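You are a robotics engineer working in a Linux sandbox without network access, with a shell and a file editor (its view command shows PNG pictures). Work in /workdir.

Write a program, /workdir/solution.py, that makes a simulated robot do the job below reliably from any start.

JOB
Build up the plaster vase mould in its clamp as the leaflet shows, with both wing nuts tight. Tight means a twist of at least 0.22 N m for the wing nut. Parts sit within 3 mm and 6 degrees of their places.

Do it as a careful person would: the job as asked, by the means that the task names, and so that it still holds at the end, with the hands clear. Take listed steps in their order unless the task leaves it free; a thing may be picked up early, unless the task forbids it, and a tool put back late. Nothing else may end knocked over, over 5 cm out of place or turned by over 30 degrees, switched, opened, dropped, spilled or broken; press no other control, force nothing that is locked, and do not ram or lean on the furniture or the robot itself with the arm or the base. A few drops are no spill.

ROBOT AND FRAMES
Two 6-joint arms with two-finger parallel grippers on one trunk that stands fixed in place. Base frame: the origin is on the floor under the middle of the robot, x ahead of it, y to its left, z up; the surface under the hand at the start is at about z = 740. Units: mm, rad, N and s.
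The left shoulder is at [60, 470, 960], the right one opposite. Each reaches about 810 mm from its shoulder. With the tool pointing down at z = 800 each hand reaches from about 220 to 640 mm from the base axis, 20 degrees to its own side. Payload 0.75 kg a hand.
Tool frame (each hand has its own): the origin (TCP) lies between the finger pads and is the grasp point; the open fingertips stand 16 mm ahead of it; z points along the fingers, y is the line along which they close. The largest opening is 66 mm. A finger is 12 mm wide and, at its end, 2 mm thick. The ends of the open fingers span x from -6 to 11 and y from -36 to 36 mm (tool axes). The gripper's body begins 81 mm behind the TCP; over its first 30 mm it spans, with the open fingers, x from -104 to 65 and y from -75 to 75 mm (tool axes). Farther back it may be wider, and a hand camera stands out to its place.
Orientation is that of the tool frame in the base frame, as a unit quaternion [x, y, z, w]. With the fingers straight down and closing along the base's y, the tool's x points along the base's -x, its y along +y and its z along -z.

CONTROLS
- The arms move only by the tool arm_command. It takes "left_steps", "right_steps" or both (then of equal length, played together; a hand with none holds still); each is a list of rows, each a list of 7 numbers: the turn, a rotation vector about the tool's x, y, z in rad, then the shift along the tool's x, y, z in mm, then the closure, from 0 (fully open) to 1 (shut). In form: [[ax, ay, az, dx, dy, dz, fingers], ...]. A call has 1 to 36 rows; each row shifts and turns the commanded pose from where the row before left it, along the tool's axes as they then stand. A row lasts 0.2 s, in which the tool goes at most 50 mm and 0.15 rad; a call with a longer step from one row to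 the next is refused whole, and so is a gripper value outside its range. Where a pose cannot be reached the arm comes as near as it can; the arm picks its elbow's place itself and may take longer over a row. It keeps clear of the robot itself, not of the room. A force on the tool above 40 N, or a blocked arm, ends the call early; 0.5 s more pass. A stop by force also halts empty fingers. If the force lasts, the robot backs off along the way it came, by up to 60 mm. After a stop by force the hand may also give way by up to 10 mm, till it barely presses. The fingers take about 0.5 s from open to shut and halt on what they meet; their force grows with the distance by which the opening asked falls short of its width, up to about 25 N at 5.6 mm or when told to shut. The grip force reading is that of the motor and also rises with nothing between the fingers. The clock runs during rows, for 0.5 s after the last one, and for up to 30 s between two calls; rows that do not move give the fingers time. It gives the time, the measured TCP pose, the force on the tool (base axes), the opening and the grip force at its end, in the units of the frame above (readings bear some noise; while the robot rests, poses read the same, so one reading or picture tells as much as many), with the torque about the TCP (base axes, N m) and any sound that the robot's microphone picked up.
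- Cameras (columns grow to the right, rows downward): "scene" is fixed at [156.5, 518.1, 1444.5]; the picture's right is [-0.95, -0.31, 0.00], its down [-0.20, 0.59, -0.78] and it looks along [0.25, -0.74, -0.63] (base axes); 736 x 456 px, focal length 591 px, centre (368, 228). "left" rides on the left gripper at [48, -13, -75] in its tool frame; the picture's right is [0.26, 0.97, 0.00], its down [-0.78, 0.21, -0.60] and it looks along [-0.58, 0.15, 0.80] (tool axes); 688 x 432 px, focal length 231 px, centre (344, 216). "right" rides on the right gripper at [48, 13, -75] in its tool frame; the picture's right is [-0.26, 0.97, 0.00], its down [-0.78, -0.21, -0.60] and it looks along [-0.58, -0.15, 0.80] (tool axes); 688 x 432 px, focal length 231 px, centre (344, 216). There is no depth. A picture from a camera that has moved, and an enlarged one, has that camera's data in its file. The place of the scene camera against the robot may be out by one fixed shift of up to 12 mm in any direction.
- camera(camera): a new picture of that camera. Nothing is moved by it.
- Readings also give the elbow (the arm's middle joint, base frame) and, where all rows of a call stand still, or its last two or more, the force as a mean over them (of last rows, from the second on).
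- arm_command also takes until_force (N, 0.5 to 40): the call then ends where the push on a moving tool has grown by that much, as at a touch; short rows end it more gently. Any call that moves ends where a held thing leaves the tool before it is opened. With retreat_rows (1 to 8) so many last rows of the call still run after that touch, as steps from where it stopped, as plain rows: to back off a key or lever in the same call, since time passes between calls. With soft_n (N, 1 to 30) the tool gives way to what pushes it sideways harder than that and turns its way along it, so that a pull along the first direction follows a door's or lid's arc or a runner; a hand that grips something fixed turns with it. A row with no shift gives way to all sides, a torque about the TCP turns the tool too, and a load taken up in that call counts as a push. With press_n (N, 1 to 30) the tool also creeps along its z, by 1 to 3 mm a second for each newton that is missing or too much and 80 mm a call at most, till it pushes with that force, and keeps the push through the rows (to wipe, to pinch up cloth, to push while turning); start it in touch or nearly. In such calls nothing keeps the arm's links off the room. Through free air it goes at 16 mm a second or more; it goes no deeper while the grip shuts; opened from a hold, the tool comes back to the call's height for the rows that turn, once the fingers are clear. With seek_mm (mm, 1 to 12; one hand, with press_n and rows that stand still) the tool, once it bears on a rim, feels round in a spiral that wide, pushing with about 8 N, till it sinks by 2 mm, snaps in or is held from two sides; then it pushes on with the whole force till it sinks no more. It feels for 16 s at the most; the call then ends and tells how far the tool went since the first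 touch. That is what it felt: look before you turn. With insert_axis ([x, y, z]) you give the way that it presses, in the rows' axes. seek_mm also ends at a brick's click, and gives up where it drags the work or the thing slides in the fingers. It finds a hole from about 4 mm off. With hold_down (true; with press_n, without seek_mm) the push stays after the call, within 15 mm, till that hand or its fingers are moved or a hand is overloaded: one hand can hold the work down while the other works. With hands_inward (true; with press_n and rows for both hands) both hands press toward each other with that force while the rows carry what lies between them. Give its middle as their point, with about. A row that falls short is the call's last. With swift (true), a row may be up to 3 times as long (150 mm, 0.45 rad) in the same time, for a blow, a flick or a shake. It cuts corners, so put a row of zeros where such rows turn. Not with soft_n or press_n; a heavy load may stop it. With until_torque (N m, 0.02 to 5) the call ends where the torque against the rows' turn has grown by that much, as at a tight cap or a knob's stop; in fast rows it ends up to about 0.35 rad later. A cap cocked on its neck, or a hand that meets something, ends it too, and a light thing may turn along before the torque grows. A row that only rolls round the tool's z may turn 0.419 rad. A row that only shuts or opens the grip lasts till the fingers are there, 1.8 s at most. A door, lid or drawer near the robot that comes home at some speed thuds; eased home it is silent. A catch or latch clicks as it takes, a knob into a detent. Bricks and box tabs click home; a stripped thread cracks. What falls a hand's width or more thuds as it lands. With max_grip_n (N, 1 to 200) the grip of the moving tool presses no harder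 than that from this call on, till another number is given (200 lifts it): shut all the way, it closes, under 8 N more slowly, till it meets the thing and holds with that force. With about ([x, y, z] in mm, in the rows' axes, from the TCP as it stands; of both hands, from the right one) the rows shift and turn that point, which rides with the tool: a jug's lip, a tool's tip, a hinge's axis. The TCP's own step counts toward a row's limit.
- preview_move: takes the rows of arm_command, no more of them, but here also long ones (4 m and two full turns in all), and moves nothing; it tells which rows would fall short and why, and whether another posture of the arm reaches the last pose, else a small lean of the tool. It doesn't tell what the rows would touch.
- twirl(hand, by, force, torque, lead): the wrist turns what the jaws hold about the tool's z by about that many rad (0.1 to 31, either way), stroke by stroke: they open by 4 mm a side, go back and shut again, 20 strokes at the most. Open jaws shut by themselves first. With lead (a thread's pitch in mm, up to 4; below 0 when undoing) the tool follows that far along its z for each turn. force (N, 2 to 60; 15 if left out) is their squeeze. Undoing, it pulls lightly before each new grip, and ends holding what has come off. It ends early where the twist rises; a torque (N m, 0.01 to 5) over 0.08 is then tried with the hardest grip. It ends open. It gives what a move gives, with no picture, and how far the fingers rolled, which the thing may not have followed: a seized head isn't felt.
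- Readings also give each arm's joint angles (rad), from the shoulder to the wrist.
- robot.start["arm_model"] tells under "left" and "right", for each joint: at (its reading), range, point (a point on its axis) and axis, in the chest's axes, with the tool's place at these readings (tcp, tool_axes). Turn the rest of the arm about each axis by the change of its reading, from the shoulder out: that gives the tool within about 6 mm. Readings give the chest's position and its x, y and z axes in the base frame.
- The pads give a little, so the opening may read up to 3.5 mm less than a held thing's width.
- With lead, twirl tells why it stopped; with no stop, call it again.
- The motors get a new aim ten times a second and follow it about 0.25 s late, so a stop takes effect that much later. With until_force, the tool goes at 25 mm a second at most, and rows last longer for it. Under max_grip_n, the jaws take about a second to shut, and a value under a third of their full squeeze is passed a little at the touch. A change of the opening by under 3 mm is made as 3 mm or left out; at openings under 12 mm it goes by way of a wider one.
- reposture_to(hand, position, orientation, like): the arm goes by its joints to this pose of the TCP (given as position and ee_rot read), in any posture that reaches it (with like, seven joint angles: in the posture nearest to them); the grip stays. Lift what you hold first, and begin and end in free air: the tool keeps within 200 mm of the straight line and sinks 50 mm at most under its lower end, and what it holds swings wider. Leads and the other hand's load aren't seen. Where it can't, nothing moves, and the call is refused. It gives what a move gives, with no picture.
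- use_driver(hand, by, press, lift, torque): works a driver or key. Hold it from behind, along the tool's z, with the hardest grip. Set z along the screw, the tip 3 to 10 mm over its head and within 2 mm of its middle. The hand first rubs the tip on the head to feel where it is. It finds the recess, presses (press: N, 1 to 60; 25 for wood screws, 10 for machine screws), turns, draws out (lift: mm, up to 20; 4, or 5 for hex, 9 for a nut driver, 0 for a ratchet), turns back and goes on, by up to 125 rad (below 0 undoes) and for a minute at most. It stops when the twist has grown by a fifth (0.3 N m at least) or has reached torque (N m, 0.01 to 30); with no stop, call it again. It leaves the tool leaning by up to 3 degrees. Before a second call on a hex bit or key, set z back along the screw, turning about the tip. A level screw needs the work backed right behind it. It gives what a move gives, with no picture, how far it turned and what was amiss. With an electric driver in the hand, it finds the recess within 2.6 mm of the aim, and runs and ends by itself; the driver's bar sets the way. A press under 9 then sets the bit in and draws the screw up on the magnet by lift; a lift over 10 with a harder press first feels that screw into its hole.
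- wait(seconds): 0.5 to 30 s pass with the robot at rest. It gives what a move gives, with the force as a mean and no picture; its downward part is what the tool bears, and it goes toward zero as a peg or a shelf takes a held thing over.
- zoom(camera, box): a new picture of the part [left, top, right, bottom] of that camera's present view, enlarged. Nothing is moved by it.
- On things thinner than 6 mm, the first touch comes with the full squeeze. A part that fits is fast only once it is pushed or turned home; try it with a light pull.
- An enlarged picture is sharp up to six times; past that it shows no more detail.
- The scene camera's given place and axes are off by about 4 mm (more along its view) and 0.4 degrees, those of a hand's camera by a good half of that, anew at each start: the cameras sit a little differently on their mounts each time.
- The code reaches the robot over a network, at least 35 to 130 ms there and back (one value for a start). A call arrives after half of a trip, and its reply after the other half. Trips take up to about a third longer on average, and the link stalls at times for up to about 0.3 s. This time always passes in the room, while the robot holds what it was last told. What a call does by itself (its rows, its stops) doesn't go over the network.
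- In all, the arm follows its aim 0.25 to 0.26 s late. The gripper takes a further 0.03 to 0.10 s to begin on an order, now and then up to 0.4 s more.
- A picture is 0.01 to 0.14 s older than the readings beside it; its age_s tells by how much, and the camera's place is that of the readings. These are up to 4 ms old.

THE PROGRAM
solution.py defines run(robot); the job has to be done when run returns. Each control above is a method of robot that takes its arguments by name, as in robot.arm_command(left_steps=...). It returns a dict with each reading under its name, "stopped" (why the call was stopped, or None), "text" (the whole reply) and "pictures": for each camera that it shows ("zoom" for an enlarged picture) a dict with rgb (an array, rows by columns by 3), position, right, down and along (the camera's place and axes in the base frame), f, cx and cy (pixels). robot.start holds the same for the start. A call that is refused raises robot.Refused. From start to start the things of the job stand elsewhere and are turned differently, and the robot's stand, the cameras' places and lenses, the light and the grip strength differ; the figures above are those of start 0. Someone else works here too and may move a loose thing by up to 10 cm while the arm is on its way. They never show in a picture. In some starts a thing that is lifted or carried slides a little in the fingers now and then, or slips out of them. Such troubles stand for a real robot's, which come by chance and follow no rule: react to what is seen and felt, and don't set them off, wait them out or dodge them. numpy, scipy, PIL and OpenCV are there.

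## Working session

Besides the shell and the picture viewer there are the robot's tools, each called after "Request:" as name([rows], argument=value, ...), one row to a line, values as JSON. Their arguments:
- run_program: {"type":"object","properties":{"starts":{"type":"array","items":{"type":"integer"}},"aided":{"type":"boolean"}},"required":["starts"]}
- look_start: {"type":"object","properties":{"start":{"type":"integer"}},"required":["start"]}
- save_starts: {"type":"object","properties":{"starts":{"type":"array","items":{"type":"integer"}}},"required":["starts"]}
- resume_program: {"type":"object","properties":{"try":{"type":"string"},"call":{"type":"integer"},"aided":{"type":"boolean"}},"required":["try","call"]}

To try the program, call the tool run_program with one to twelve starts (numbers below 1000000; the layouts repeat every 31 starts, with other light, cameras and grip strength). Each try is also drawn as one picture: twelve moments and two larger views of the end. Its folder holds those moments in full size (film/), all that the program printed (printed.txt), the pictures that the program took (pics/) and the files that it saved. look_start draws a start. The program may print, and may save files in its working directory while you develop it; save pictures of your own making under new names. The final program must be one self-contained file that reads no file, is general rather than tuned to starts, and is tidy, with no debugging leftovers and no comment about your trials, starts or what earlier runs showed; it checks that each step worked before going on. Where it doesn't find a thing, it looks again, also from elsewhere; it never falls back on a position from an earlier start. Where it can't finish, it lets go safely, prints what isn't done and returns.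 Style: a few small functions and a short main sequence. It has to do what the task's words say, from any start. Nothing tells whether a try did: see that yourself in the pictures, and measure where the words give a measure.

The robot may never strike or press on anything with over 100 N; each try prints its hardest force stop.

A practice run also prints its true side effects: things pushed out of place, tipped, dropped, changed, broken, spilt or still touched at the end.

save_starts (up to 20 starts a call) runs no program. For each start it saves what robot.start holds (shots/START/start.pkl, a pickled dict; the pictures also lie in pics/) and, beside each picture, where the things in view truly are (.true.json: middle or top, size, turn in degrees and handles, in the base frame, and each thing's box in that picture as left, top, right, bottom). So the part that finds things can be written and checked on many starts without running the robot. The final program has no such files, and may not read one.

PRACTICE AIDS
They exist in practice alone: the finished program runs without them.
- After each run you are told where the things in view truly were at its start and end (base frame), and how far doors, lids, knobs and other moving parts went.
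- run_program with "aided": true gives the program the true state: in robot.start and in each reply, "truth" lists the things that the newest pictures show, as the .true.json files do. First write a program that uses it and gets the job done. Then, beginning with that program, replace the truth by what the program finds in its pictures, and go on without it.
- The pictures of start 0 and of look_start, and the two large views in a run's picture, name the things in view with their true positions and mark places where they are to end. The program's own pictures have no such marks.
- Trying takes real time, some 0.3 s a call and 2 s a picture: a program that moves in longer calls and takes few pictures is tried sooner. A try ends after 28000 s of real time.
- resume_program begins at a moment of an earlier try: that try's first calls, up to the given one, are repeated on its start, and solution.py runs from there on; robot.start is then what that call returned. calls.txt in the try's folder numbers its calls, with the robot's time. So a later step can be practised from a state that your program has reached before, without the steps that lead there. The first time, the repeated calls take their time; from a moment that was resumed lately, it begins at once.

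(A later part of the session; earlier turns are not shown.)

Request:
run_program(starts=[4,18,9], aided=true)

```text
start 4: the program ran to its end; ended at 151 s after 55 calls; force stops 0; side effects: none; picture: runs/011_start4/film.png
truly, at the start (base frame, mm): plaster foot piece middle [475.0, -231.0, 754.0], turned -108.0 degrees; plaster mould half middle [472.0, 143.0, 780.0], turned 57.0 degrees; plaster mould half middle [374.0, 211.0, 780.0], turned 92.0 degrees; mould band middle [312.0, -245.0, 748.0], turned -96.0 degrees; plaster pouring collar middle [555.0, 240.0, 754.0], turned 178.0 degrees; clamp bar middle [253.0, 58.0, 747.0], turned -85.0 degrees; wing nut middle [388.0, 119.0, 748.0], turned -155.0 degrees; wing nut middle [299.0, -102.0, 748.0], turned 115.0 degrees; firing rod middle [355.0, 310.0, 763.0], turned 0.0 degrees; drilled post middle [495.0, 350.0, 838.0], turned -90.0 degrees; firing rod middle [355.0, 350.0, 763.0], turned 0.0 degrees; firing rod middle [355.0, 390.0, 763.0], turned 0.0 degrees; rod rest middle [400.0, 350.0, 753.0], turned -90.0 degrees
truly, at the end (base frame, mm): plaster foot piece middle [475.0, -231.0, 754.0], turned -108.0 degrees; plaster mould half middle [472.0, 143.0, 780.0], turned 57.0 degrees; plaster mould half middle [374.0, 211.0, 780.0], turned 92.0 degrees; mould band middle [312.0, -245.0, 748.0], turned -96.0 degrees; plaster pouring collar middle [555.0, 240.0, 754.0], turned 178.0 degrees; clamp bar middle [253.0, 58.0, 747.0], turned -85.0 degrees; wing nut middle [388.0, 119.0, 748.0], turned -155.0 degrees; wing nut middle [316.0, -55.0, 748.0], turned -120.0 degrees; firing rod middle [355.0, 390.0, 763.0], turned 0.0 degrees; mould leaflet middle [661.0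, -86.0, 873.0], turned -88.0 degrees; firing rod middle [355.0, 310.0, 763.0], turned 0.0 degrees; drilled post middle [495.0, 350.0, 838.0], turned -90.0 degrees; rod rest middle [400.0, 350.0, 753.0], turned -90.0 degrees; square foot middle [420.0, 510.0, 759.0], turned -90.0 degrees
e "solution.py", line 1207, in g
    r = f(**k)
           ~~~~~~~~~~~~^^
Refused: row 1 steps farther than a row can; nothing moved

start 18: the program ran to its end; ended at 169 s after 63 calls; force stops 0; side effects: none; picture: runs/011_start18/film.png
truly, at the start (base frame, mm): plaster foot piece middle [473.0, -347.0, 754.0], turned -180.0 degrees; plaster mould half middle [539.0, 79.0, 780.0], turned 140.0 degrees; plaster mould half middle [398.0, 50.0, 780.0], turned -85.0 degrees; mould band middle [292.0, -297.0, 748.0], turned -83.0 degrees; plaster pouring collar middle [559.0, -119.0, 754.0], turned -9.0 degrees; clamp bar middle [258.0, -58.0, 747.0], turned -97.0 degrees; wing nut middle [308.0, -200.0, 748.0], turned 60.0 degrees; wing nut middle [334.0, 110.0, 748.0], turned -108.0 degrees; firing rod middle [355.0, 210.0, 763.0], turned 0.0 degrees; drilled post middle [495.0, 250.0, 838.0], turned -90.0 degrees; firing rod middle [355.0, 250.0, 763.0], turned 0.0 degrees; rod rest middle [400.0, 250.0, 753.0], turned -90.0 degrees; firing rod middle [355.0, 290.0, 763.0], turned 0.0 degrees
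truly, at the end (base frame, mm): plaster foot piece middle [473.0, -347.0, 754.0], turned -180.0 degrees; plaster mould half middle [539.0, 79.0, 780.0], turned 140.0 degrees; plaster mould half middle [398.0, 50.0, 780.0], turned -85.0 degrees; mould band middle [292.0, -297.0, 748.0], turned -83.0 degrees; plaster pouring collar middle [559.0, -119.0, 754.0], turned -9.0 degrees; clamp bar middle [258.0, -58.0, 747.0], turned -97.0 degrees; wing nut middle [319.0, -143.0, 748.0], turned -112.0 degrees; wing nut middle [334.0, 110.0, 748.0], turned -108.0 degrees; firing rod middle [355.0, 210.0, 763.0], turned 0.0 degrees; square foot middle [420.0, 410.0, 759.0], turned -90.0 degrees; firing rod middle [355.0, 250.0, 763.0], turned 0.0 degrees; drilled post middle [495.0, 250.0, 838.0], turned -90.0 degrees; rod rest middle [400.0, 250.0, 753.0], turned -90.0 degrees; bead board middle [400.0, 580.0, 746.0], turned -90.0 degrees; mould leaflet middle [704.0, -191.0, 873.0], turned -90.0 degrees
   pick(world, arm, thing, grasp)
    ~~~~^^^^^^^^^^^^^^^^^^^^^^^^^^
  File "solution.py", line 1248, in g
    r = f(*a, **k); s = after(r, *a, **k)
  File "solution.py", line 1068, in pick
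    raise Trouble(f"the fingers missed the {thing.name}")
<run_path>.Trouble: the fingers missed the wing nut

start 9: the program ran to its end; ended at 154 s after 56 calls; force stops 1, the hardest at 40 N; side effects: none; picture: runs/011_start9/film.png
truly, at the start (base frame, mm): plaster foot piece middle [509.0, -202.0, 754.0], turned 83.0 degrees; plaster mould half middle [515.0, 197.0, 780.0], turned -39.0 degrees; plaster mould half middle [524.0, 287.0, 780.0], turned 3.0 degrees; mould band middle [301.0, -195.0, 748.0], turned 69.0 degrees; plaster pouring collar middle [360.0, 208.0, 754.0], turned -23.0 degrees; clamp bar middle [266.0, 0.0, 747.0], turned -92.0 degrees; wing nut middle [331.0, 129.0, 748.0], turned 4.0 degrees; wing nut middle [335.0, 282.0, 748.0], turned 126.0 degrees; drilled post middle [495.0, 400.0, 838.0], turned -90.0 degrees; firing rod middle [355.0, 361.0, 763.0], turned 0.0 degrees; firing rod middle [355.0, 401.0, 763.0], turned 0.0 degrees; firing rod middle [355.0, 441.0, 763.0], turned 0.0 degrees; rod rest middle [400.0, 400.0, 753.0], turned -90.0 degrees; mould leaflet middle [698.0, -27.0, 873.0], turned -90.0 degrees; square foot middle [420.0, 560.0, 759.0], turned -90.0 degrees; carton leaflet middle [711.0, 410.0, 873.0], turned 90.0 degrees
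truly, at the end (base frame, mm): plaster foot piece middle [509.0, -202.0, 754.0], turned 83.0 degrees; plaster mould half middle [522.0, 191.0, 780.0], turned -41.0 degrees; plaster mould half middle [524.0, 287.0, 780.0], turned 3.0 degrees; mould band middle [301.0, -195.0, 748.0], turned 69.0 degrees; plaster pouring collar middle [360.0, 208.0, 754.0], turned -23.0 degrees; clamp bar middle [266.0, 0.0, 747.0], turned -92.0 degrees; wing nut middle [331.0, 129.0, 748.0], turned 4.0 degrees; wing nut middle [318.0, 185.0, 748.0], turned -60.0 degrees; drilled post middle [495.0, 400.0, 838.0], turned -90.0 degrees; rod rest middle [400.0, 400.0, 753.0], turned -90.0 degrees; carton leaflet middle [711.0, 410.0, 873.0], turned 90.0 degrees; mould leaflet middle [698.0, -27.0, 873.0], turned -90.0 degrees
 435, in trim
    raise Trouble(f"the {self.side} arm was stopped: {self.reply['stopped']}")
<run_path>.Trouble: the left arm was stopped: stopped in row 11 (left hand): the force on the tool passed its limit at 40 N (the readings are from after the stop); the commanded pose is now the measured one
```

```bash
cd /workdir; ls; wc -l src/*.py dev/*.py; for s in 4 18 9; do echo "== $s"; cat runs/011_start$s/log.txt | cut -c1-220 | tail -60; done
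```

```text
build.sh
dev
pics
runs
shots
solution.py
src
start0
   86 src/s1_geom.py
  207 src/s2_shapes.py
  154 src/s3_arm.py
  110 src/s4_vision.py
  115 src/s5_world.py
   90 src/s6_search.py
  201 src/s7_plan.py
  206 src/s8_skills.py
   23 src/s9_main.py
   12 dev/e1.py
   14 dev/e2.py
   17 dev/e3.py
   39 dev/e4.py
   22 dev/e5.py
   30 dev/e6.py
  105 dev/fitgeo.py
   70 dev/geo0.py
   73 dev/harness.py
   29 dev/kin0.py
   47 dev/lib0.py
   18 dev/mont.py
   35 dev/off.py
    8 dev/sub.py
   22 dev/tdet.py
   43 dev/tplan.py
   22 dev/tplan2.py
   22 dev/truth.py
   90 dev/vis0.py
   15 dev/x1.py
   20 dev/x2.py
 1945 total
== 4
 34 look r cl96 ba99 ba96 wi95 dtool [ 0.1 -0.1  0.2 -0.1  0.1 -0. ] dheld[ 0.1  0.7  0.3  0.4 -0.8 -1.9]
 34   pick in hand vs plan [-0.  -0.4 -0.7  0.6 -0.9 -2.1]
 34 SET_DOWN  t166
 35   travel [ 1.4 -0.2  0.4 -0.1 -0.1 -0.1]
 36 look r cl93 ba96 wi96 wi93 dtool [-2.4  0.8  0.7 -0.  -0.5 -0.1] dheld[ 0.   0.1 -0.1 -0.8 -0.1  0.6]
 37   move  miss [-1.4 -1.5 -1.4 -0.1  0.2 -0.1] F [1.8 0.6 3.1]
 37   trim True [-1.4 -1.5 -1.4 -0.1  0.2 -0.1]
 38   move touch miss [ 0.1 -1.4 -1.2 -0.1  0.2 -0.1] F [2.1 0.9 5.9]
 39   grip 49.4 -> 47.6 0.1N
 40   move  miss [ 1.7  1.1  4.4  0.5 -0.4  0.2] F [-1.1 -0.6 -4. ]
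 41 look r fi100 cl97 ba99 wi58 wi89 dtool [ 0.6  0.6  0.2 -0.1 -0.   0. ] 
 41   release 
 41 PICK right wing nut w38 lean 39 tw 0 at [-29.2 115.    8.3  34.  107.2 107.1] t189
 42   travel [-3.   6.8  2.3 -1.7 -7.8 -0.7]
 43 look r fi99 cl99 ba94 ba100 mo98 wi64 dtool [ 0.5 -0.3 -0.3  0.2  0.2 -0.1] 
 44 TEXT right hand out of reach, approached as far as the arm can: row 1 (row 1: the arm would meet the robot's body; short by 7.0 mm and 0.035 rad)
 44   move  miss [ -3.1   5.3 -23.1  -1.3  -7.5   0.4] F [  0.1 -10.1   4.3]
 45 look r fi100 cl98 ba94 ba98 mo97 wi60 dtool [ 0.1 -0.1 -0.  -0.1 -0.  -0. ] 
 46 TEXT right hand out of reach, approached as far as the arm can: row 2 (row 2: the arm would meet the robot's body; short by 6.0 mm and 0.017 rad)
 46   move  miss [ -0.3   2.2 -39.1  -1.8  -8.4   3.5] F [4.4 7.9 5.9]
 47 TEXT right hand out of reach, approached as far as the arm can: row 1 (row 1: the arm would meet the robot's body; short by 20.0 mm and 0.087 rad)
 48 TEXT right hand out of reach, approached as far as the arm can: row 1 (row 1: the arm would meet the robot's body; short by 22.0 mm and 0.087 rad)
 49 TEXT right hand out of reach, approached as far as the arm can: row 1 (row 1: the arm would meet the robot's body; short by 24.0 mm and 0.087 rad)
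 50 TEXT right hand out of reach, approached as far as the arm can: row 1 (row 1: the arm would meet the robot's body; short by 27.0 mm and 0.087 rad)
 51 TEXT right hand out of reach, approached as far as the arm can: row 1 (row 1: the arm would meet the robot's body; short by 29.0 mm and 0.087 rad)
 52 TEXT right hand out of reach, approached as far as the arm can: row 1 (row 1: the arm would meet the robot's body; short by 31.0 mm and 0.087 rad)
 53 TEXT right hand out of reach, approached as far as the arm can: row 1 (row 1: the arm would meet the robot's body; short by 35.0 mm and 0.087 rad)
 54 TEXT right hand out of reach, approached as far as the arm can: row 1 (row 1: the arm would meet the robot's body; short by 37.0 mm and 0.087 rad)
 54   trim False [ -0.    2.6 -38.6  -1.8  -8.4   3.6]
 55 Traceback (most recent call last):
  File "solution.py", line 1274, in run
    arm, place = relay(w, thing, seat); save(w)
                 ~~~~~^^^^^^^^^^^^^^^^
  File "solution.py", line 1157, in relay
    pick(world, arm, thing, grasp)
    ~~~~^^^^^^^^^^^^^^^^^^^^^^^^^^
  File "solution.py", line 1248, in g
    r = f(*a, **k); s = after(r, *a, **k)
  File "solution.py", line 1062, in pick
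    arm.move(T, step=4)
    ~~~~~~~~^^^^^^^^^^^
  File "solution.py", line 1248, in g
    r = f(*a, **k); s = after(r, *a, **k)
  File "solution.py", line 409, in move
    return self.follow(np.clip(path, self.low - [.03, .03, .1, .03, .1, .03], self.high + .03), **options)
           ~~~~~~~~~~~^^^^^^^^^^^^^^^^^^^^^^^^^^^^^^^^^^^^^^^^^^^^^^^^^^^^^^^^^^^^^^^^^^^^^^^^^^^^^^^^^^^^
  File "solution.py", line 396, in follow
    stopped = self.send([*aims, aims[-1]], **options)
  File "solution.py", line 384, in send
    self.read(self.robot.arm_command(**{self.side + "_steps": rows[i:i + 36]}, **options))
              ~~~~~~~~~~~~~~~~~~~~~~^^^^^^^^^^^^^^^^^^^^^^^^^^^^^^^^^^^^^^^^^^^^^^^^^^^^^
  File "solution.py", line 1207, in g
    r = f(**k)
           ~~~~~~~~~~~~^^
Refused: row 1 steps farther than a row can; nothing moved

== 18
 24   travel [ 2.5 -2.7 -3.   1.1  1.3 -0.1]
 26   travel [ 1.   0.8  3.   0.6 -0.1 -0.2]
 27 look r fi100 cl93 ba98 ba94 mo97 wi91 dtool [-0.7  0.   0.7  0.2 -0.2 -0.1] 
 28   move  miss [-0.9  0.2  0.5  0.5  0.2  0. ] F [1.1 1.5 3.8]
 29 look r fi99 cl92 ba99 ba98 wi86 dtool [ 0.  -0.3  0.  -0.1 -0.1 -0. ] 
 30   move  miss [-0.3  0.4  1.1  0.3  0.3 -0. ] F [ 0.4 -0.2  3.6]
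 30   trim True [-0.3  0.4  1.1  0.3  0.3 -0. ]
 31   move  miss [ 1.3  2.3  0.4  0.4 -0.5 -0. ] F [-3.3 -3.4  5.6]
 32   trim True [0.1 0.6 0.4 0.2 0.2 0.1]
 33   grip 0 -> 37.4 33.0N
 34   move  miss [ 1.5 -0.1  1.   0.  -0.1 -0.1] F [-0.1 -1.3 -5.1]
 35 look r cl93 ba99 ba95 wi99 dtool [-0.   0.4  0.3  0.  -0.1  0.1] dheld[ 0.3 -0.7 -0.9  1.5 -2.   0. ]
 35   pick in hand vs plan [ 0.8 -0.2 -1.1  1.7 -1.9  0.1]
 35 SET_DOWN  t164
 37   travel [-2.8 -0.8  0.7 -0.4  0.3  0.1]
 38 look r cl95 ba99 ba96 co61 wi98 dtool [-0.4 -0.  -0.4  0.1 -0.1  0.1] dheld[-0.1  0.1 -0.   0.1  0.1  0.1]
 39   move  miss [-0.9 -0.4 -0.6 -0.2  0.1  0.3] F [1.1 2.1 3.7]
 39   trim True [-1.  -0.5 -0.6 -0.2  0.1  0.3]
 40   move touch miss [ 1.2 -0.5 -1.5  0.   0.  -0. ] F [0.7 0.1 6.2]
 41   grip 49.3 -> 49.3 0.1N
 42   move  miss [0.8 0.9 1.9 0.5 0.  0.1] F [-0.2  0.3 -5.8]
 43 look r fi100 cl94 ba90 ba97 co85 wi73 dtool [-0.2  1.   0.1 -0.  -0.1  0.1] 
 43   release 
 43 PICK right wing nut w38 lean 45 tw 0 at [ -26.8  117.     8.4    0.3 -127.1 -127.2] t192
 44   travel [ 0.1  0.1 -0.7  0.4  0.1 -0.2]
 45 look r fi98 cl92 ba100 ba89 fo86 mo87 co77 wi62 dtool [ 1.5 -0.4 -0.1 -0.1 -0.7 -0.2] 
 46   move  miss [ 1.1  1.7  0.8  0.1 -0.5 -0.3] F [-2.  -6.   3.5]
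 47 look r fi99 cl82 ba95 ba75 fo97 mo82 co75 wi65 dtool [ 0.2 -0.1  0.3 -0.   0.3  0.1] 
 48 TEXT right hand out of reach, approached as far as the arm can: row 3 (row 3: the arm would meet the robot's body; short by 5.0 mm and 0.0 rad)
 48   move  miss [ 2.8  0.9 -3.3 -0.   0.1  0.1] F [-1.4 -5.8  3.9]
 49 TEXT right hand out of reach, approached as far as the arm can: row 1 (row 1: the arm would meet the robot's body; short by 4.0 mm and 0.017 rad)
 50 TEXT right hand out of reach, approached as far as the arm can: row 1 (row 1: the arm would meet the robot's body; short by 4.0 mm and 0.017 rad)
 51 TEXT right hand out of reach, approached as far as the arm can: row 1 (row 1: the arm would meet the robot's body; short by 4.0 mm and 0.017 rad)
 52 TEXT right hand out of reach, approached as far as the arm can: row 1 (row 1: the arm would meet the robot's body; short by 4.0 mm and 0.0 rad)
 53 TEXT right hand out of reach, approached as far as the arm can: row 1 (row 1: the arm would meet the robot's body; short by 4.0 mm and 0.0 rad)
 54 TEXT right hand out of reach, approached as far as the arm can: row 1 (row 1: the arm would meet the robot's body; short by 4.0 mm and 0.0 rad)
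 55 TEXT right hand out of reach, approached as far as the arm can: row 1 (row 1: the arm would meet the robot's body; short by 4.0 mm and 0.0 rad)
 56 TEXT right hand out of reach, approached as far as the arm can: row 1 (row 1: the arm would meet the robot's body; short by 4.0 mm and 0.0 rad)
 56   trim False [ 2.2 -0.6 -3.5 -0.1  0.2  0. ]
 57   move  miss [ 15.9   3.2 -24.1   3.2  -2.5   2.5] F [-2.  -4.1 -0.7]
 59 TEXT right hand out of reach, approached as far as the arm can: row 1 (row 1: the arm would meet the robot's body; short by 8.0 mm and 0.035 rad)
 60 TEXT right hand out of reach, approached as far as the arm can: row 1 (row 1: the arm would meet the robot's body; short by 7.0 mm and 0.052 rad)
 60   trim False [ 7.9 -3.5 -3.3 -0.5 -2.6  0.8]
 61   grip 0 -> 8.2 33.0N
 62   grip 54 -> 53.6 0.0N
 63 TEXT right hand out of reach, approached as far as the arm can: row 3 (row 3: the arm would meet the robot's body; short by 5.0 mm and 0.0 rad)
 63   move  miss [ 8.8 -1.1 24.7  0.7 -5.8  3. ] F [ 0.3 -1.5 -6.2]
 63 Traceback (most recent call last):
  File "solution.py", line 1274, in run
    arm, place = relay(w, thing, seat); save(w)
                 ~~~~~^^^^^^^^^^^^^^^^
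  File "solution.py", line 1157, in relay
    pick(world, arm, thing, grasp)
    ~~~~^^^^^^^^^^^^^^^^^^^^^^^^^^
  File "solution.py", line 1248, in g
    r = f(*a, **k); s = after(r, *a, **k)
  File "solution.py", line 1068, in pick
    raise Trouble(f"the fingers missed the {thing.name}")
<run_path>.Trouble: the fingers missed the wing nut

== 9
 21 PICK left wing nut w38 lean 9 tw 0 at [256.2 114.    8.5  86.8  27.9  28. ] t105
 22   travel [ 0.3  0.1 -0.9  0.3  0.3  0.2]
 23 look l fi100 cl84 ba100 mo100 wi91 dtool [ 1.6 -2.6 -0.2 -0.3  0.1 -0.2] 
 24   move  miss [ 1.4 -2.6 -0.8 -0.5 -0.5 -0.1] F [-3.1  3.3  2.3]
 25 look l fi100 cl74 ba96 mo100 wi93 dtool [ 0.3 -0.1 -0.4 -0.  -0.   0.1] 
 26   move  miss [-0.8  1.6 -1.2  0.2  0.5  0.1] F [-0.1 -0.3  3.1]
 27   trim True [ 0.4  0.3  1.2  0.5 -0.4 -0.4]
 28   move  miss [ 0.3 -1.4 -0.4  0.1 -0.1 -0.4] F [-4.7  2.8  8. ]
 29   trim True [ 0.3 -1.1 -0.4  0.  -0.2  0.1]
 30   grip 0 -> 37.4 26.2N
 31   move  miss [-0.5  0.3 -0.4  0.1 -0.2 -0.1] F [-1.2 -0.7 -5.8]
 32 look l cl80 mo97 wi97 dtool [-0.2 -0.1 -0.1  0.  -0.  -0. ] dheld[ 0.1  1.5 -1.2  1.8  2.2  1.8]
 32   pick in hand vs plan [-1.   1.1 -1.5  1.7  2.3  1.7]
 32 SET_DOWN  t149
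 34   travel [ 0.8 -0.3  3.1 -0.2 -0.1  0.1]
 35 look l cl76 mo75 wi96 wi86 dtool [ 0.9 -0.2  0.  -0.2  0.2  0. ] dheld[ 0.3 -0.1 -0.1 -1.3 -0.8  1. ]
 36   move  miss [-1.9 -0.1  1.5 -0.1  0.3 -0.2] F [-4.6  4.7  2.6]
 36   trim True [-1.9 -0.1  1.6 -0.1  0.3 -0.2]
 37   move touch miss [-2.7  2.1 -3.9  0.4  0.6  0. ] F [-4.4  6.9 11.4]
 38   grip 49.4 -> 48.0 0.0N
 39   move  miss [-1.3 -1.1  0.5 -0.2  0.2 -0.3] F [ 0.   1.  -4.5]
 40 look l fi100 cl96 mo96 mo84 wi89 wi97 dtool [ 0.7 -1.3 -0.2 -0.1 -0.4 -0. ] 
 40   release 
 40 PICK left wing nut w38 lean 39 tw 0 at [ 170.9  113.2    8.4   26.9 -112.2 -112.3] t178
 42 TEXT left hand out of reach, approached as far as the arm can: row 1 (row 1: the arm would meet the robot's body; short by 3.0 mm and 0.105 rad)
 42   travel [ -0.6 -16.4   5.9  11.1   0.5 -22.5]
 43 look l fi99 cl96 ba100 mo84 wi62 wi85 dtool [ 0.8  0.8  0.8 -0.  -0.2  0.1] 
 44 TEXT left hand out of reach, approached as far as the arm can: row 6 (row 6: the arm would meet the robot's body; short by 3.0 mm and 0.052 rad)
 44   move  miss [ -2.1 -11.1  -7.3   9.5   0.7 -18.4] F [-2.5  5.4  1.2]
 45 look l fi100 cl93 ba100 mo86 wi62 wi90 dtool [ 0.3 -0.  -0.   0.1  0.  -0. ] 
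 46 TEXT left hand out of reach, approached as far as the arm can: row 4 (row 4: the arm would meet the robot's body; short by 3.0 mm and 0.052 rad)
 46   move  miss [  2.3  -9.4 -20.5   9.4   0.4 -18.6] F [-1.2  3.9  3.1]
 47 TEXT left hand out of reach, approached as far as the arm can: row 1 (row 1: the arm would meet the robot's body; short by 10.0 mm and 0.122 rad)
 48 TEXT left hand out of reach, approached as far as the arm can: row 1 (row 1: the arm would meet the robot's body; short by 9.0 mm and 0.122 rad)
 49 TEXT left hand out of reach, approached as far as the arm can: row 1 (row 1: the arm would meet the robot's body; short by 11.0 mm and 0.122 rad)
 50 TEXT left hand out of reach, approached as far as the arm can: row 1 (row 1: the arm would meet the robot's body; short by 11.0 mm and 0.105 rad)
 52 TEXT left hand out of reach, approached as far as the arm can: row 1 (row 1: the arm would meet the robot's body; short by 5.0 mm and 0.017 rad)
 53 TEXT left hand out of reach, approached as far as the arm can: row 1 (row 1: the arm would meet the robot's body; short by 29.0 mm and 0.07 rad)
 54 TEXT left hand out of reach, approached as far as the arm can: row 1 (row 1: the arm would meet the robot's body; short by 33.0 mm and 0.07 rad)
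 54   trim False [-26.   38.9 -28.9  -1.6   1.4   0.2]
 55   move  miss [  64.4 -190.7 -164.9   32.6   33.3  -83.8] F [-3.8  4.1  1.5]
 56 STOPPED arm_command stopped in row 11 (left hand): the force on the tool passed its limit at 40 N (the readings are from after the stop); the commanded pose is now the measured one
 56 Traceback (most recent call last):
  File "solution.py", line 1274, in run
    arm, place = relay(w, thing, seat); save(w)
                 ~~~~~^^^^^^^^^^^^^^^^
  File "solution.py", line 1157, in relay
    pick(world, arm, thing, grasp)
    ~~~~^^^^^^^^^^^^^^^^^^^^^^^^^^
  File "solution.py", line 1248, in g
    r = f(*a, **k); s = after(r, *a, **k)
  File "solution.py", line 1063, in pick
    arm.trim(T, TIPS, [1.2, 1.2, 1.2, .04, .04, .04], 3)
    ~~~~~~~~^^^^^^^^^^^^^^^^^^^^^^^^^^^^^^^^^^^^^^^^^^^^
  File "solution.py", line 1248, in g
    r = f(*a, **k); s = after(r, *a, **k)
  File "solution.py", line 435, in trim
    raise Trouble(f"the {self.side} arm was stopped: {self.reply['stopped']}")
<run_path>.Trouble: the left arm was stopped: stopped in row 11 (left hand): the force on the tool passed its limit at 40 N (the readings are from after the stop); the commanded pose is now the measured one
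```

```bash
cd /workdir; cat src/s1*.py src/s2*.py src/s3*.py
```

```text
"""Builds the plaster vase mould in its clamp and tightens both wing nuts.

Every part has a small edge model. The hand cameras fit these models, and one
filter keeps both the parts' poses and each arm's true kinematics up to date.
Units: mm and rad. Poses are 4 x 4 matrices, or stacks of them.
"""
import collections
import functools
import itertools

import cv2
import numpy as np
from numpy.linalg import inv, norm
from scipy.spatial import ConvexHull
from scipy.spatial.transform import Rotation

TABLE = 740.0
OPEN = 66.0
TIPS = np.array([3.0, 0, 12])
ROD_X, ROD_TOP = 82.0, 162.0
X, Y, Z = 0, 1, 2
PI = np.pi
DEG = PI / 180


class Trouble(Exception):
    """A step did not work."""


# ------------------------------------------------------------------ poses

def shift(x=0.0, y=0.0, z=0.0):
    p = np.stack(np.broadcast_arrays(x, y, z), -1)
    T = np.tile(np.eye(4), p.shape[:-1] + (1, 1))
    T[..., :3, 3] = p
    return T


def turn(axis, angle):
    T = np.tile(np.eye(4), np.shape(angle) + (1, 1))
    i, j = (axis + 1) % 3, (axis + 2) % 3
    T[..., i, i] = T[..., j, j] = np.cos(angle)
    T[..., j, i] = np.sin(angle)
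    T[..., i, j] = -T[..., j, i]
    return T


def pose(v):
    """Pose from a shift and a rotation vector."""
    v = np.array(v, float)
    T = shift(v[..., 0], v[..., 1], v[..., 2])
    T[..., :3, :3] = Rotation.from_rotvec(v[..., 3:]).as_matrix()
    return T


def vector(T):
    """Shift and rotation vector of a pose."""
    return np.concatenate([T[..., :3, 3], Rotation.from_matrix(T[..., :3, :3]).as_rotvec()], -1)


def nudge(T, v):
    """T shifted, and turned about its own origin, along the outer axes."""
    D = pose(v)
    out = D @ T
    out[..., :3, 3] = T[..., :3, 3] + D[..., :3, 3]
    return out


def apply(T, points):
    return points @ np.swapaxes(T[..., :3, :3], -1, -2) + T[..., None, :3, 3]


def line(A, B, step=5.0):
    """Poses along the straight way from A to B, without A."""
    v = np.r_[B[:3, 3] - A[:3, 3], vector(B @ inv(A))[3:]]
    n = int(max(norm(v[:3]), 150 * norm(v[3:])) / step) + 1
    return nudge(A, np.arange(1, n + 1)[:, None] / n * v)


def heading(T):
    return np.arctan2(T[..., 1, 0], T[..., 0, 0])


def wrap(angle, period=2 * PI):
    return (angle + period / 2) % period - period / 2


# ----------------------------------------------------------------- shapes

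def rect(x0, x1, y0, y1, z):
    return np.array([[x0, y0, z], [x1, y0, z], [x1, y1, z], [x0, y1, z]], float)


def box(a, b, z):
    return rect(-a, a, -b, b, z)


def ring(r, z, x=0, y=0, n=24):
    a = np.arange(n) * 2 * PI / n
    return np.c_[x + r * np.cos(a), y + r * np.sin(a), np.full(n, z)]


def sample(a, b, step):
    """Points along the segments from a to b, and the segment that each lies on."""
    counts = np.maximum(1, np.round(norm(b - a, axis=1) / step)).astype(int)
    i = np.repeat(np.arange(len(a)), counts)
    t = np.concatenate([(np.arange(c) + .5) / c for c in counts])
    return a[i] + t[:, None] * (b - a)[i], i


class Shape:
    """Edges for the cameras to match, and convex solids that hide and obstruct."""

    def __init__(self, colour=None, top=np.inf):
        self.colour, self.top = colour, top
        self.edges, self.solids, self.corners, self.wires = [], [], [], []

    def outline(self, points, facing=(0, 0, 1), closed=True):
        """Edges drawn on a face."""
        points = np.array(points, float)
        pairs = list(zip(points, np.roll(points, -1, 0)))
        self.edges += [(a, b, facing, facing, True) for a, b in (pairs if closed else pairs[:-1])]

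    def block(self, low, high, edges="", solid=True, hole=False):
        """The solid between two rings. edges names its Low, High and Side edges that show;
        a small letter stands for those that show only in outline."""
        middle = (low.mean(0) + high.mean(0)) / 2
        sides = np.cross(np.roll(low, -1, 0) - low, high - low)
        sides *= np.sign(((low - middle) * sides).sum(1))[:, None] * (-1 if hole else 1)
        up = np.tile(high.mean(0) - middle, (len(low), 1))
        kinds = {"l": (low, np.roll(low, -1, 0), sides, -up), "h": (high, np.roll(high, -1, 0), sides, up),
                 "s": (low, high, sides, np.roll(sides, 1, 0))}
        for letter in edges:
            self.edges += [(*edge, letter.isupper()) for edge in zip(*kinds[letter.lower()])]
        if solid and not hole:
            corners = np.vstack([low, high])
            planes = np.unique(ConvexHull(corners).equations.round(4), axis=0)
            self.solids.append((planes, corners.min(0), corners.max(0)))
            self.corners.append(corners)
            self.wires += [sample(a, b, 7)[0] for a, b, _, _ in kinds.values()] + [corners]

    def done(self, step=2.0):
        self.wire = np.vstack(self.wires)
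        self.low, self.high = self.wire.min(0), self.wire.max(0)
        self.middle = (self.low + self.high) / 2
        self.radius = norm(self.wire - self.middle, axis=1).max()
        if self.edges:
            a, b, one, other, sharp = (np.array(column) for column in zip(*self.edges))
            points, i = sample(a, b, step)
            mixed = np.argsort(np.arange(len(i)) * .618034 % 1)
            i, self.points, self.step = i[mixed], points[mixed], step
            self.along = ((b - a) / norm(b - a, axis=1)[:, None])[i]
            self.faces, self.sharp = np.array([one[i], other[i]], float), sharp[i]
        return self

    def facing(self, eye, which=slice(None)):
        """Which edge points are turned towards an eye, or each of several."""
        one, other = (eye @ F.T > (F * self.points[which]).sum(1) for F in self.faces[:, which])
        return (one != other) | (one & self.sharp[which])

    def hides(self, points, eye, grow=-.15):
        hidden = np.zeros(len(points), bool)
        for planes, _, _ in self.solids:
            a, b = (p @ planes[:, :3].T + planes[:, 3] - grow for p in (points, eye))
            t = a / np.where(a == b, 1e-9, a - b)
            enter = np.where(a > 0, np.where(b > 0, 2, t), 0).max(1)
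            hidden |= enter < np.where((a <= 0) & (b > 0), t, 1).min(1)
        return hidden

    def gaps(self, points, limit):
        """For each row of points, about its least distance from the solids, if under limit."""
        gaps = np.full(len(points), float(limit))
        rows, columns = np.nonzero(((points > self.low - limit) & (points < self.high + limit)).all(-1))
        points = points[rows, columns]
        for planes, low, high in self.solids:
            near = ((points > low - limit) & (points < high + limit)).all(-1)
            np.minimum.at(gaps, rows[near], (points[near] @ planes[:, :3].T + planes[:, 3]).max(1))
        return gaps


def clamp_shape():
    s = Shape("wood", top=18)
    s.block(box(104.1, 61.7, 0), box(104.1, 61.7, 17.5), "LHS")
    s.block(box(66.9, 51, 17.5), box(66.9, 51, 25.6), "LHS")
    s.outline(box(58.8, 43, 25.6))
    for x in (-ROD_X, ROD_X):
        s.block(ring(3.8, 24, x, n=12), ring(3.8, 132, x, n=12), "s")
        s.block(ring(3.7, 139, x, n=12), ring(3.7, ROD_TOP - .7, x, n=12), "hs")
        for z in (17.5, 132):
            s.block(ring(7.4, z, x, n=6), ring(7.4, z + 6.6, x, n=6), "LHs")
        for y in (-49.1, 49.1):
            s.outline(ring(3.8, 18.5, 92.2 * np.sign(x), y, 12))
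    return s.done()


def foot_shape():
    s = Shape("plaster", top=18)
    s.block(box(56, 40, 0), box(56, 40, 17.4), "LS")
    s.block(ring(18, 17.4), ring(18, 27.1), "LHs")
    for side in (-1, 1):
        s.block(rect(side * 44.7, side * 56, -40, 40, 17.4), rect(side * 45.7, side * 56, -40, 40, 24.4), "HS")
        s.outline([[-44.7, side * 40, 17.4], [44.7, side * 40, 17.4]], closed=False)
    return s.done()


def half_shape():
    s = Shape("plaster")
    levels = [(44, 40, 0), (44, 40, 44.4), (41.1, 37.2, 44.4), (41.1, 37.2, 61.5), (39.2, 35.2, 80)]
    for low, high, edges in ((0, 1, "LS"), (2, 3, "S"), (3, 4, "S")):
        s.block(*(rect(-x, x, 0, y, z) for x, y, z in (levels[low], levels[high])), edges, solid=low == 0)
    for side in (-1, 1):
        s.block(rect(side * 15, side * 40.5, 0, 36.6, 44), rect(side * 15, side * 39.2, 0, 35.2, 80))
    s.block(rect(-15, 15, 15, 36.6, 44), rect(-15, 15, 15, 35.2, 80))
    s.outline(rect(-44, 44, 0, 40, 44.4)[[1, 2, 3, 0]], closed=False)
    s.outline([*rect(-39.2, 39.2, 0, 35.2, 80)[[1, 2, 3, 0]], [-36.5, 0, 80], [-32.5, 4, 80], [-28.5, 0, 80],
               *ring(15.3, 79)[12::-1], [28.8, 0, 80], [32.5, -3.7, 80], [36.2, 0, 80]])
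    s.outline([[32.5, -3.7, 0], [32.5, -3.7, 80]], (0, -1, 0), closed=False)
    return s.done()


def band_shape():
    s = Shape("blue")
    s.block(box(45.6, 41.5, 0), box(45.6, 41.5, 16), "lhs", solid=False)
    s.block(box(42.5, 38.4, 0), box(42.5, 38.4, 16), "lh", hole=True)
    for side in (-1, 1):
        for wall in ((-45.6, 45.6, side * 38.4, side * 41.5), (side * 42.5, side * 45.6, -41.5, 41.5)):
            s.block(rect(*wall, 0), rect(*wall, 16))
        s.block(*(rect(-5.75, 5.75, side * 40.5, side * 61, z) for z in (0, 16)), "lhs")
    return s.done()


def collar_shape():
    s = Shape("plaster")
    s.block(ring(27.05, 4.5, n=36), ring(27.05, 29, n=36), "LHs")
    s.block(ring(14.5, 0), ring(14.5, 4.5), "ls")
    s.outline(ring(19, 29))
    return s.done()


def bar_shape():
    s = Shape("wood")
    s.block(box(100, 23, 0), box(100, 23, 14), "LHS")
    for r, x in ((5, -ROD_X), (14, 0), (5, ROD_X)):
        s.outline(ring(r, 14, x))
        s.outline(ring(r, 0, x), (0, 0, -1))
    return s.done()


def nut_shape():
    s = Shape("brass")
    s.block(ring(8.45, 0), ring(8.45, 11), "lhs")
    s.outline(ring(4.3, 11, n=12))
    s.outline(ring(4.3, 0, n=12), (0, 0, -1))
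    wing = (7.5, 3), (17.3, 8.3), (19.1, 18.1), (17.6, 20.6), (12.3, 20.3), (7.25, 11.6)
    for side in (-1, 1):
        s.block(*(np.array([[side * x, y, z] for x, z in wing]) for y in (-1.8, 1.8)), "lhs")
    return s.done(1.0)


@functools.lru_cache(64)
def finger_shape(opening):
    """The fingers in their tool frame."""
    s = Shape()
    levels = [(-1.7, 8, 0, 1.8, 16.44), (-16.1, 16.1, 4, 19.9, -24), (-23.5, 19, 4.5, 25, -36),
              (-29, 28, 5.5, 26.5, -46), (-29, 28, 5.5, 26.5, -56), (-20, 20, 3, 26.5, -76)]
    for side in (-1, 1):
        rings = [rect(x0, x1, side * (opening / 2 + y0), side * (opening / 2 + y1), z) for x0, x1, y0, y1, z in levels]
        for k in range(len(rings) - 1):
            s.block(rings[k], rings[k + 1], "" if k else "ls")
    return s.done(1.0)


def body_shape():
    """The gripper's body, its camera and the wrist in the tool frame, with a margin."""
    s = Shape()
    for x0, x1, y, z0, z1 in ((-28, 33, 79, -77, -105), (-48, 48, 45, -97, -245),
                              (-110, -45, 27, -93, -155), (40, 71, 33, -65, -112)):
        s.block(rect(x0, x1, -y, y, z0), rect(x0, x1, -y, y, z1))
    return s.done()


@functools.lru_cache(4)
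def fence_shape(back):
    """Room kept free round the work, measured from the clamp along the base's axes: the leaflets
    from back onwards, the other tools on the left and the slab roller on the right."""
    s = Shape()
    s.block(rect(back, 400, -265, 165, 0), rect(back + 135, 400, -265, 165, 270))
    s.block(rect(260, 400, 165, 600, 0), rect(165, 400, 165, 600, 275))
    for *ground, height in ((-110, 260, 320, 600, 35), (36, 74, 361, 399, 190),
                            (39, 74, -700, -266, 102), (60, 400, -700, -360, 140)):
        s.block(rect(*ground, 0), rect(*ground, height))
    s.wires = s.corners
    return s.done()

# ------------------------------------------------------------------- arms

class Arm:
    """One arm: its kinematics, what is known of their errors, and its motion."""

    SPREAD = np.r_[[.05] * 6, [.05] * 4, [4] * 3, [.008] * 3, 1.8, 1.8, 4, [.005] * 3, [1] * 3, [.004] * 3]
    ZERO, FLEX, BASE, MOUNT, DRIFT = slice(0, 6), slice(6, 10), slice(10, 16), slice(16, 22), slice(22, 28)

    def __init__(self, robot, side):
        self.robot, self.side, self.sign, self.view = robot, side, 1 if side == "left" else -1, None
        start, model = robot.start, robot.start["arm_model"][side]
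        shoulder, elbow, wrist = np.array(model["point"])[[1, 3, 5]]
        self.base = shift(*(shoulder + start["chest position"]))
        self.links = norm(elbow - shoulder), norm(wrist - elbow), norm(model["tcp"] - wrist)
        self.error = np.zeros(len(self.SPREAD))
        self.read(start)
        joints = [0, 1, 3, 4, 5, 6]
        zero = (self.q - np.array(start[side + "_joint angles"])[joints]) * [0, 1, 1, 0, 0, 0]
        self.low, self.high = np.array(model["range"])[joints].T + zero + [[.07], [-.07]]
        self.low[[2, 4]] = .22, .3
        self.aim, self.closure, self.held = self.q.copy(), 0.0, None
        self.sag, self.way = np.array([0, -.008, 0, 0, 0, 0]), np.zeros(6)
        self.play = np.array([.003, .019, .005, .004, .004, .003])
        self.lens = inv(self.forward(self.q)) @ camera_pose(start["pictures"][side])

    def frames(self, q):
        """Frames of the shoulder, elbow, forearm, wrist and tool at joint angles q."""
        q = np.moveaxis(q, -1, 0)
        shoulder = self.base @ turn(Z, q[0]) @ turn(Y, q[1])
        elbow = shoulder @ shift(z=self.links[0]) @ turn(Y, q[2])
        forearm = elbow @ shift(z=self.links[1]) @ turn(Z, q[3])
        wrist = forearm @ turn(Y, q[4])
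        return shoulder, elbow, forearm, wrist, wrist @ turn(Z, q[5]) @ shift(z=self.links[2])

    def forward(self, q):
        return self.frames(q)[-1]

    def inverse(self, T):
        a, b, hand = self.links
        x, y, z = np.moveaxis(T[..., :3, 3] - hand * T[..., :3, 2] - self.base[:3, 3], -1, 0)
        bend = np.arccos(np.clip((x * x + y * y + z * z - a * a - b * b) / (2 * a * b), -1, 1))
        pan = np.arctan2(y, x)
        lift = np.arctan2(np.hypot(x, y), z) - np.arctan2(b * np.sin(bend), a + b * np.cos(bend))
        W = turn(Y, -lift - bend) @ turn(Z, -pan) @ T
        return np.stack([pan, lift, bend, np.arctan2(W[..., 1, 2], W[..., 0, 2]),
                         np.arccos(np.clip(W[..., 2, 2], -1, 1)), np.arctan2(W[..., 2, 1], -W[..., 2, 0])], -1)

    def slack(self, q, error):
        """How far the joints truly stand from their readings: wrong zeros and bending under weight."""
        frames = self.frames(q)
        weight = frames[-1][..., :3, 3] - 120 * frames[-1][..., :3, 2]
        lever = [(np.cross(weight - F[..., :3, 3], [0, 0, -1]) * F[..., :3, axis]).sum(-1)
                 for F, axis in zip(frames, (Y, Y, Z, Y))]
        out = error[..., self.ZERO] + 0 * q
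        out[..., 1:5] += error[..., self.FLEX] * np.stack(lever, -1) / 500
        return out

    def footing(self, error):
        return self.base @ pose(error[..., self.BASE]) @ inv(self.base)

    def tool(self, q=None, error=None):
        """True pose of the tool at readings q."""
        q, error = self.q if q is None else q, self.error if error is None else error
        return self.footing(error) @ self.forward(q + self.slack(q, error)) @ pose(error[..., self.DRIFT])

    def joints(self, T):
        """Readings at which the tool truly stands at T, and whether the arm can go there."""
        true = self.inverse(inv(self.footing(self.error)) @ T @ inv(pose(self.error[self.DRIFT])))
        q = true - self.slack(true - self.slack(true, self.error), self.error)
        return q, ((q > self.low) & (q < self.high)).all(-1) & (true[..., 2] > .1)

    def read(self, reply):
        T = shift(*reply[self.side + "_position"])
        T[:3, :3] = Rotation.from_quat(reply[self.side + "_ee_rot"]).as_matrix()
        self.reply, self.q = reply, self.inverse(T)
        self.width = reply[self.side + "_gripper_width"]

    def send(self, aims, **options):
        """Plays joint aims as rows. Returns why it was stopped, or None."""
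        rows = []
        for aim in aims:
            ends = self.forward(np.array([self.aim, aim]))
            v = vector(inv(ends[0]) @ ends[1])
            rolls = np.allclose(aim[:5], self.aim[:5], atol=1e-9)
            n = int(max(norm(v[:3]) / 45, norm(v[3:]) / (.4 if rolls else .14))) + 1
            T = self.forward(np.linspace(self.aim, aim, n + 1))
            rows += [[*v[3:], *v[:3], self.closure] for v in vector(inv(T[:-1]) @ T[1:]).round(7).tolist()]
            self.aim = np.array(aim)
        for i in range(0, len(rows), 36):
            self.read(self.robot.arm_command(**{self.side + "_steps": rows[i:i + 36]}, **options))
            if self.reply["stopped"]:
                self.aim = self.q.copy()
                return self.reply["stopped"]
        return None

    def follow(self, path, touching=False, **options):
        """Drives the joints along a path, aiming past it by their friction and sag."""
        aims = []
        for step, q in zip(np.diff([self.q, *path], axis=0), path):
            self.way = np.clip(self.way + step / .002, -1, 1)
            aims.append(q + self.sag + self.play * self.way)
        stopped = self.send([*aims, aims[-1]], **options)
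        if stopped and not options:
            raise Trouble(f"the {self.side} arm was stopped: {stopped}")
        if not stopped and not touching:
            self.sag += .6 * (self.aim - self.q - self.sag - self.play * self.way)
        return stopped

    def move(self, *poses, step=8.0, **options):
        """Goes straight from pose to pose."""
        poses = [self.tool(), *poses]
        path, possible = self.joints(np.concatenate([line(A, B, step) for A, B in zip(poses, poses[1:])]))
        if abs(np.diff([self.q, *path], axis=0)).max() > 1 or not np.isfinite(path).all():
            raise Trouble(f"the {self.side} arm cannot go straight there")
        return self.follow(np.clip(path, self.low - [.03, .03, .1, .03, .1, .03], self.high + .03), **options)

    def offset(self, T, point, q=None):
        """The shift of a point of the tool, and the turn, that would bring the tool to T."""
        now = self.tool(q)
        return np.concatenate([(apply(T, point[None]) - apply(now, point[None]))[..., 0, :],
                               vector(T @ inv(now))[..., 3:]], -1)

    def trim(self, T, point, within, tries=8):
        """Corrects the pose until each part of its offset lies within the given bounds.
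        The joints move by jerks, so the finer ones do most of it."""
        jerk = np.array([.003, .006, .013, .006, .009, .005])
        for _ in range(tries):
            miss = self.offset(T, point) / within
            if abs(miss).max() < 1:
                return True
            J = (miss - self.offset(T, point, self.q + 1e-4 * np.eye(6)) / within).T / 1e-4
            choices = []
            for used in itertools.product((0, 1), repeat=6):
                step = np.linalg.lstsq(J * used, miss, rcond=None)[0]
                choices.append((((miss - J @ step) ** 2).sum() + ((J * used * jerk) ** 2).sum() / 12, used, step))
            step = min(choices[1:])[2]
            way = np.where(abs(step) > 1e-6, np.sign(step), self.way)
            aim = self.aim + step + self.play * (way - self.way)
            self.way = way
            if self.send([aim, aim]):
                raise Trouble(f"the {self.side} arm was stopped: {self.reply['stopped']}")
        return abs(self.offset(T, point) / within).max() < 1

    def grip(self, opening, force=200):
        self.closure = float(np.clip(1 - opening / OPEN, 0, 1))
        self.send([self.aim] * 3, max_grip_n=force)


def camera_pose(picture):
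    T = shift(*picture["position"])
    T[:3, :3] = Rotation.from_matrix(np.transpose([picture[k] for k in ("right", "down", "along")])).as_matrix()
    return T
```

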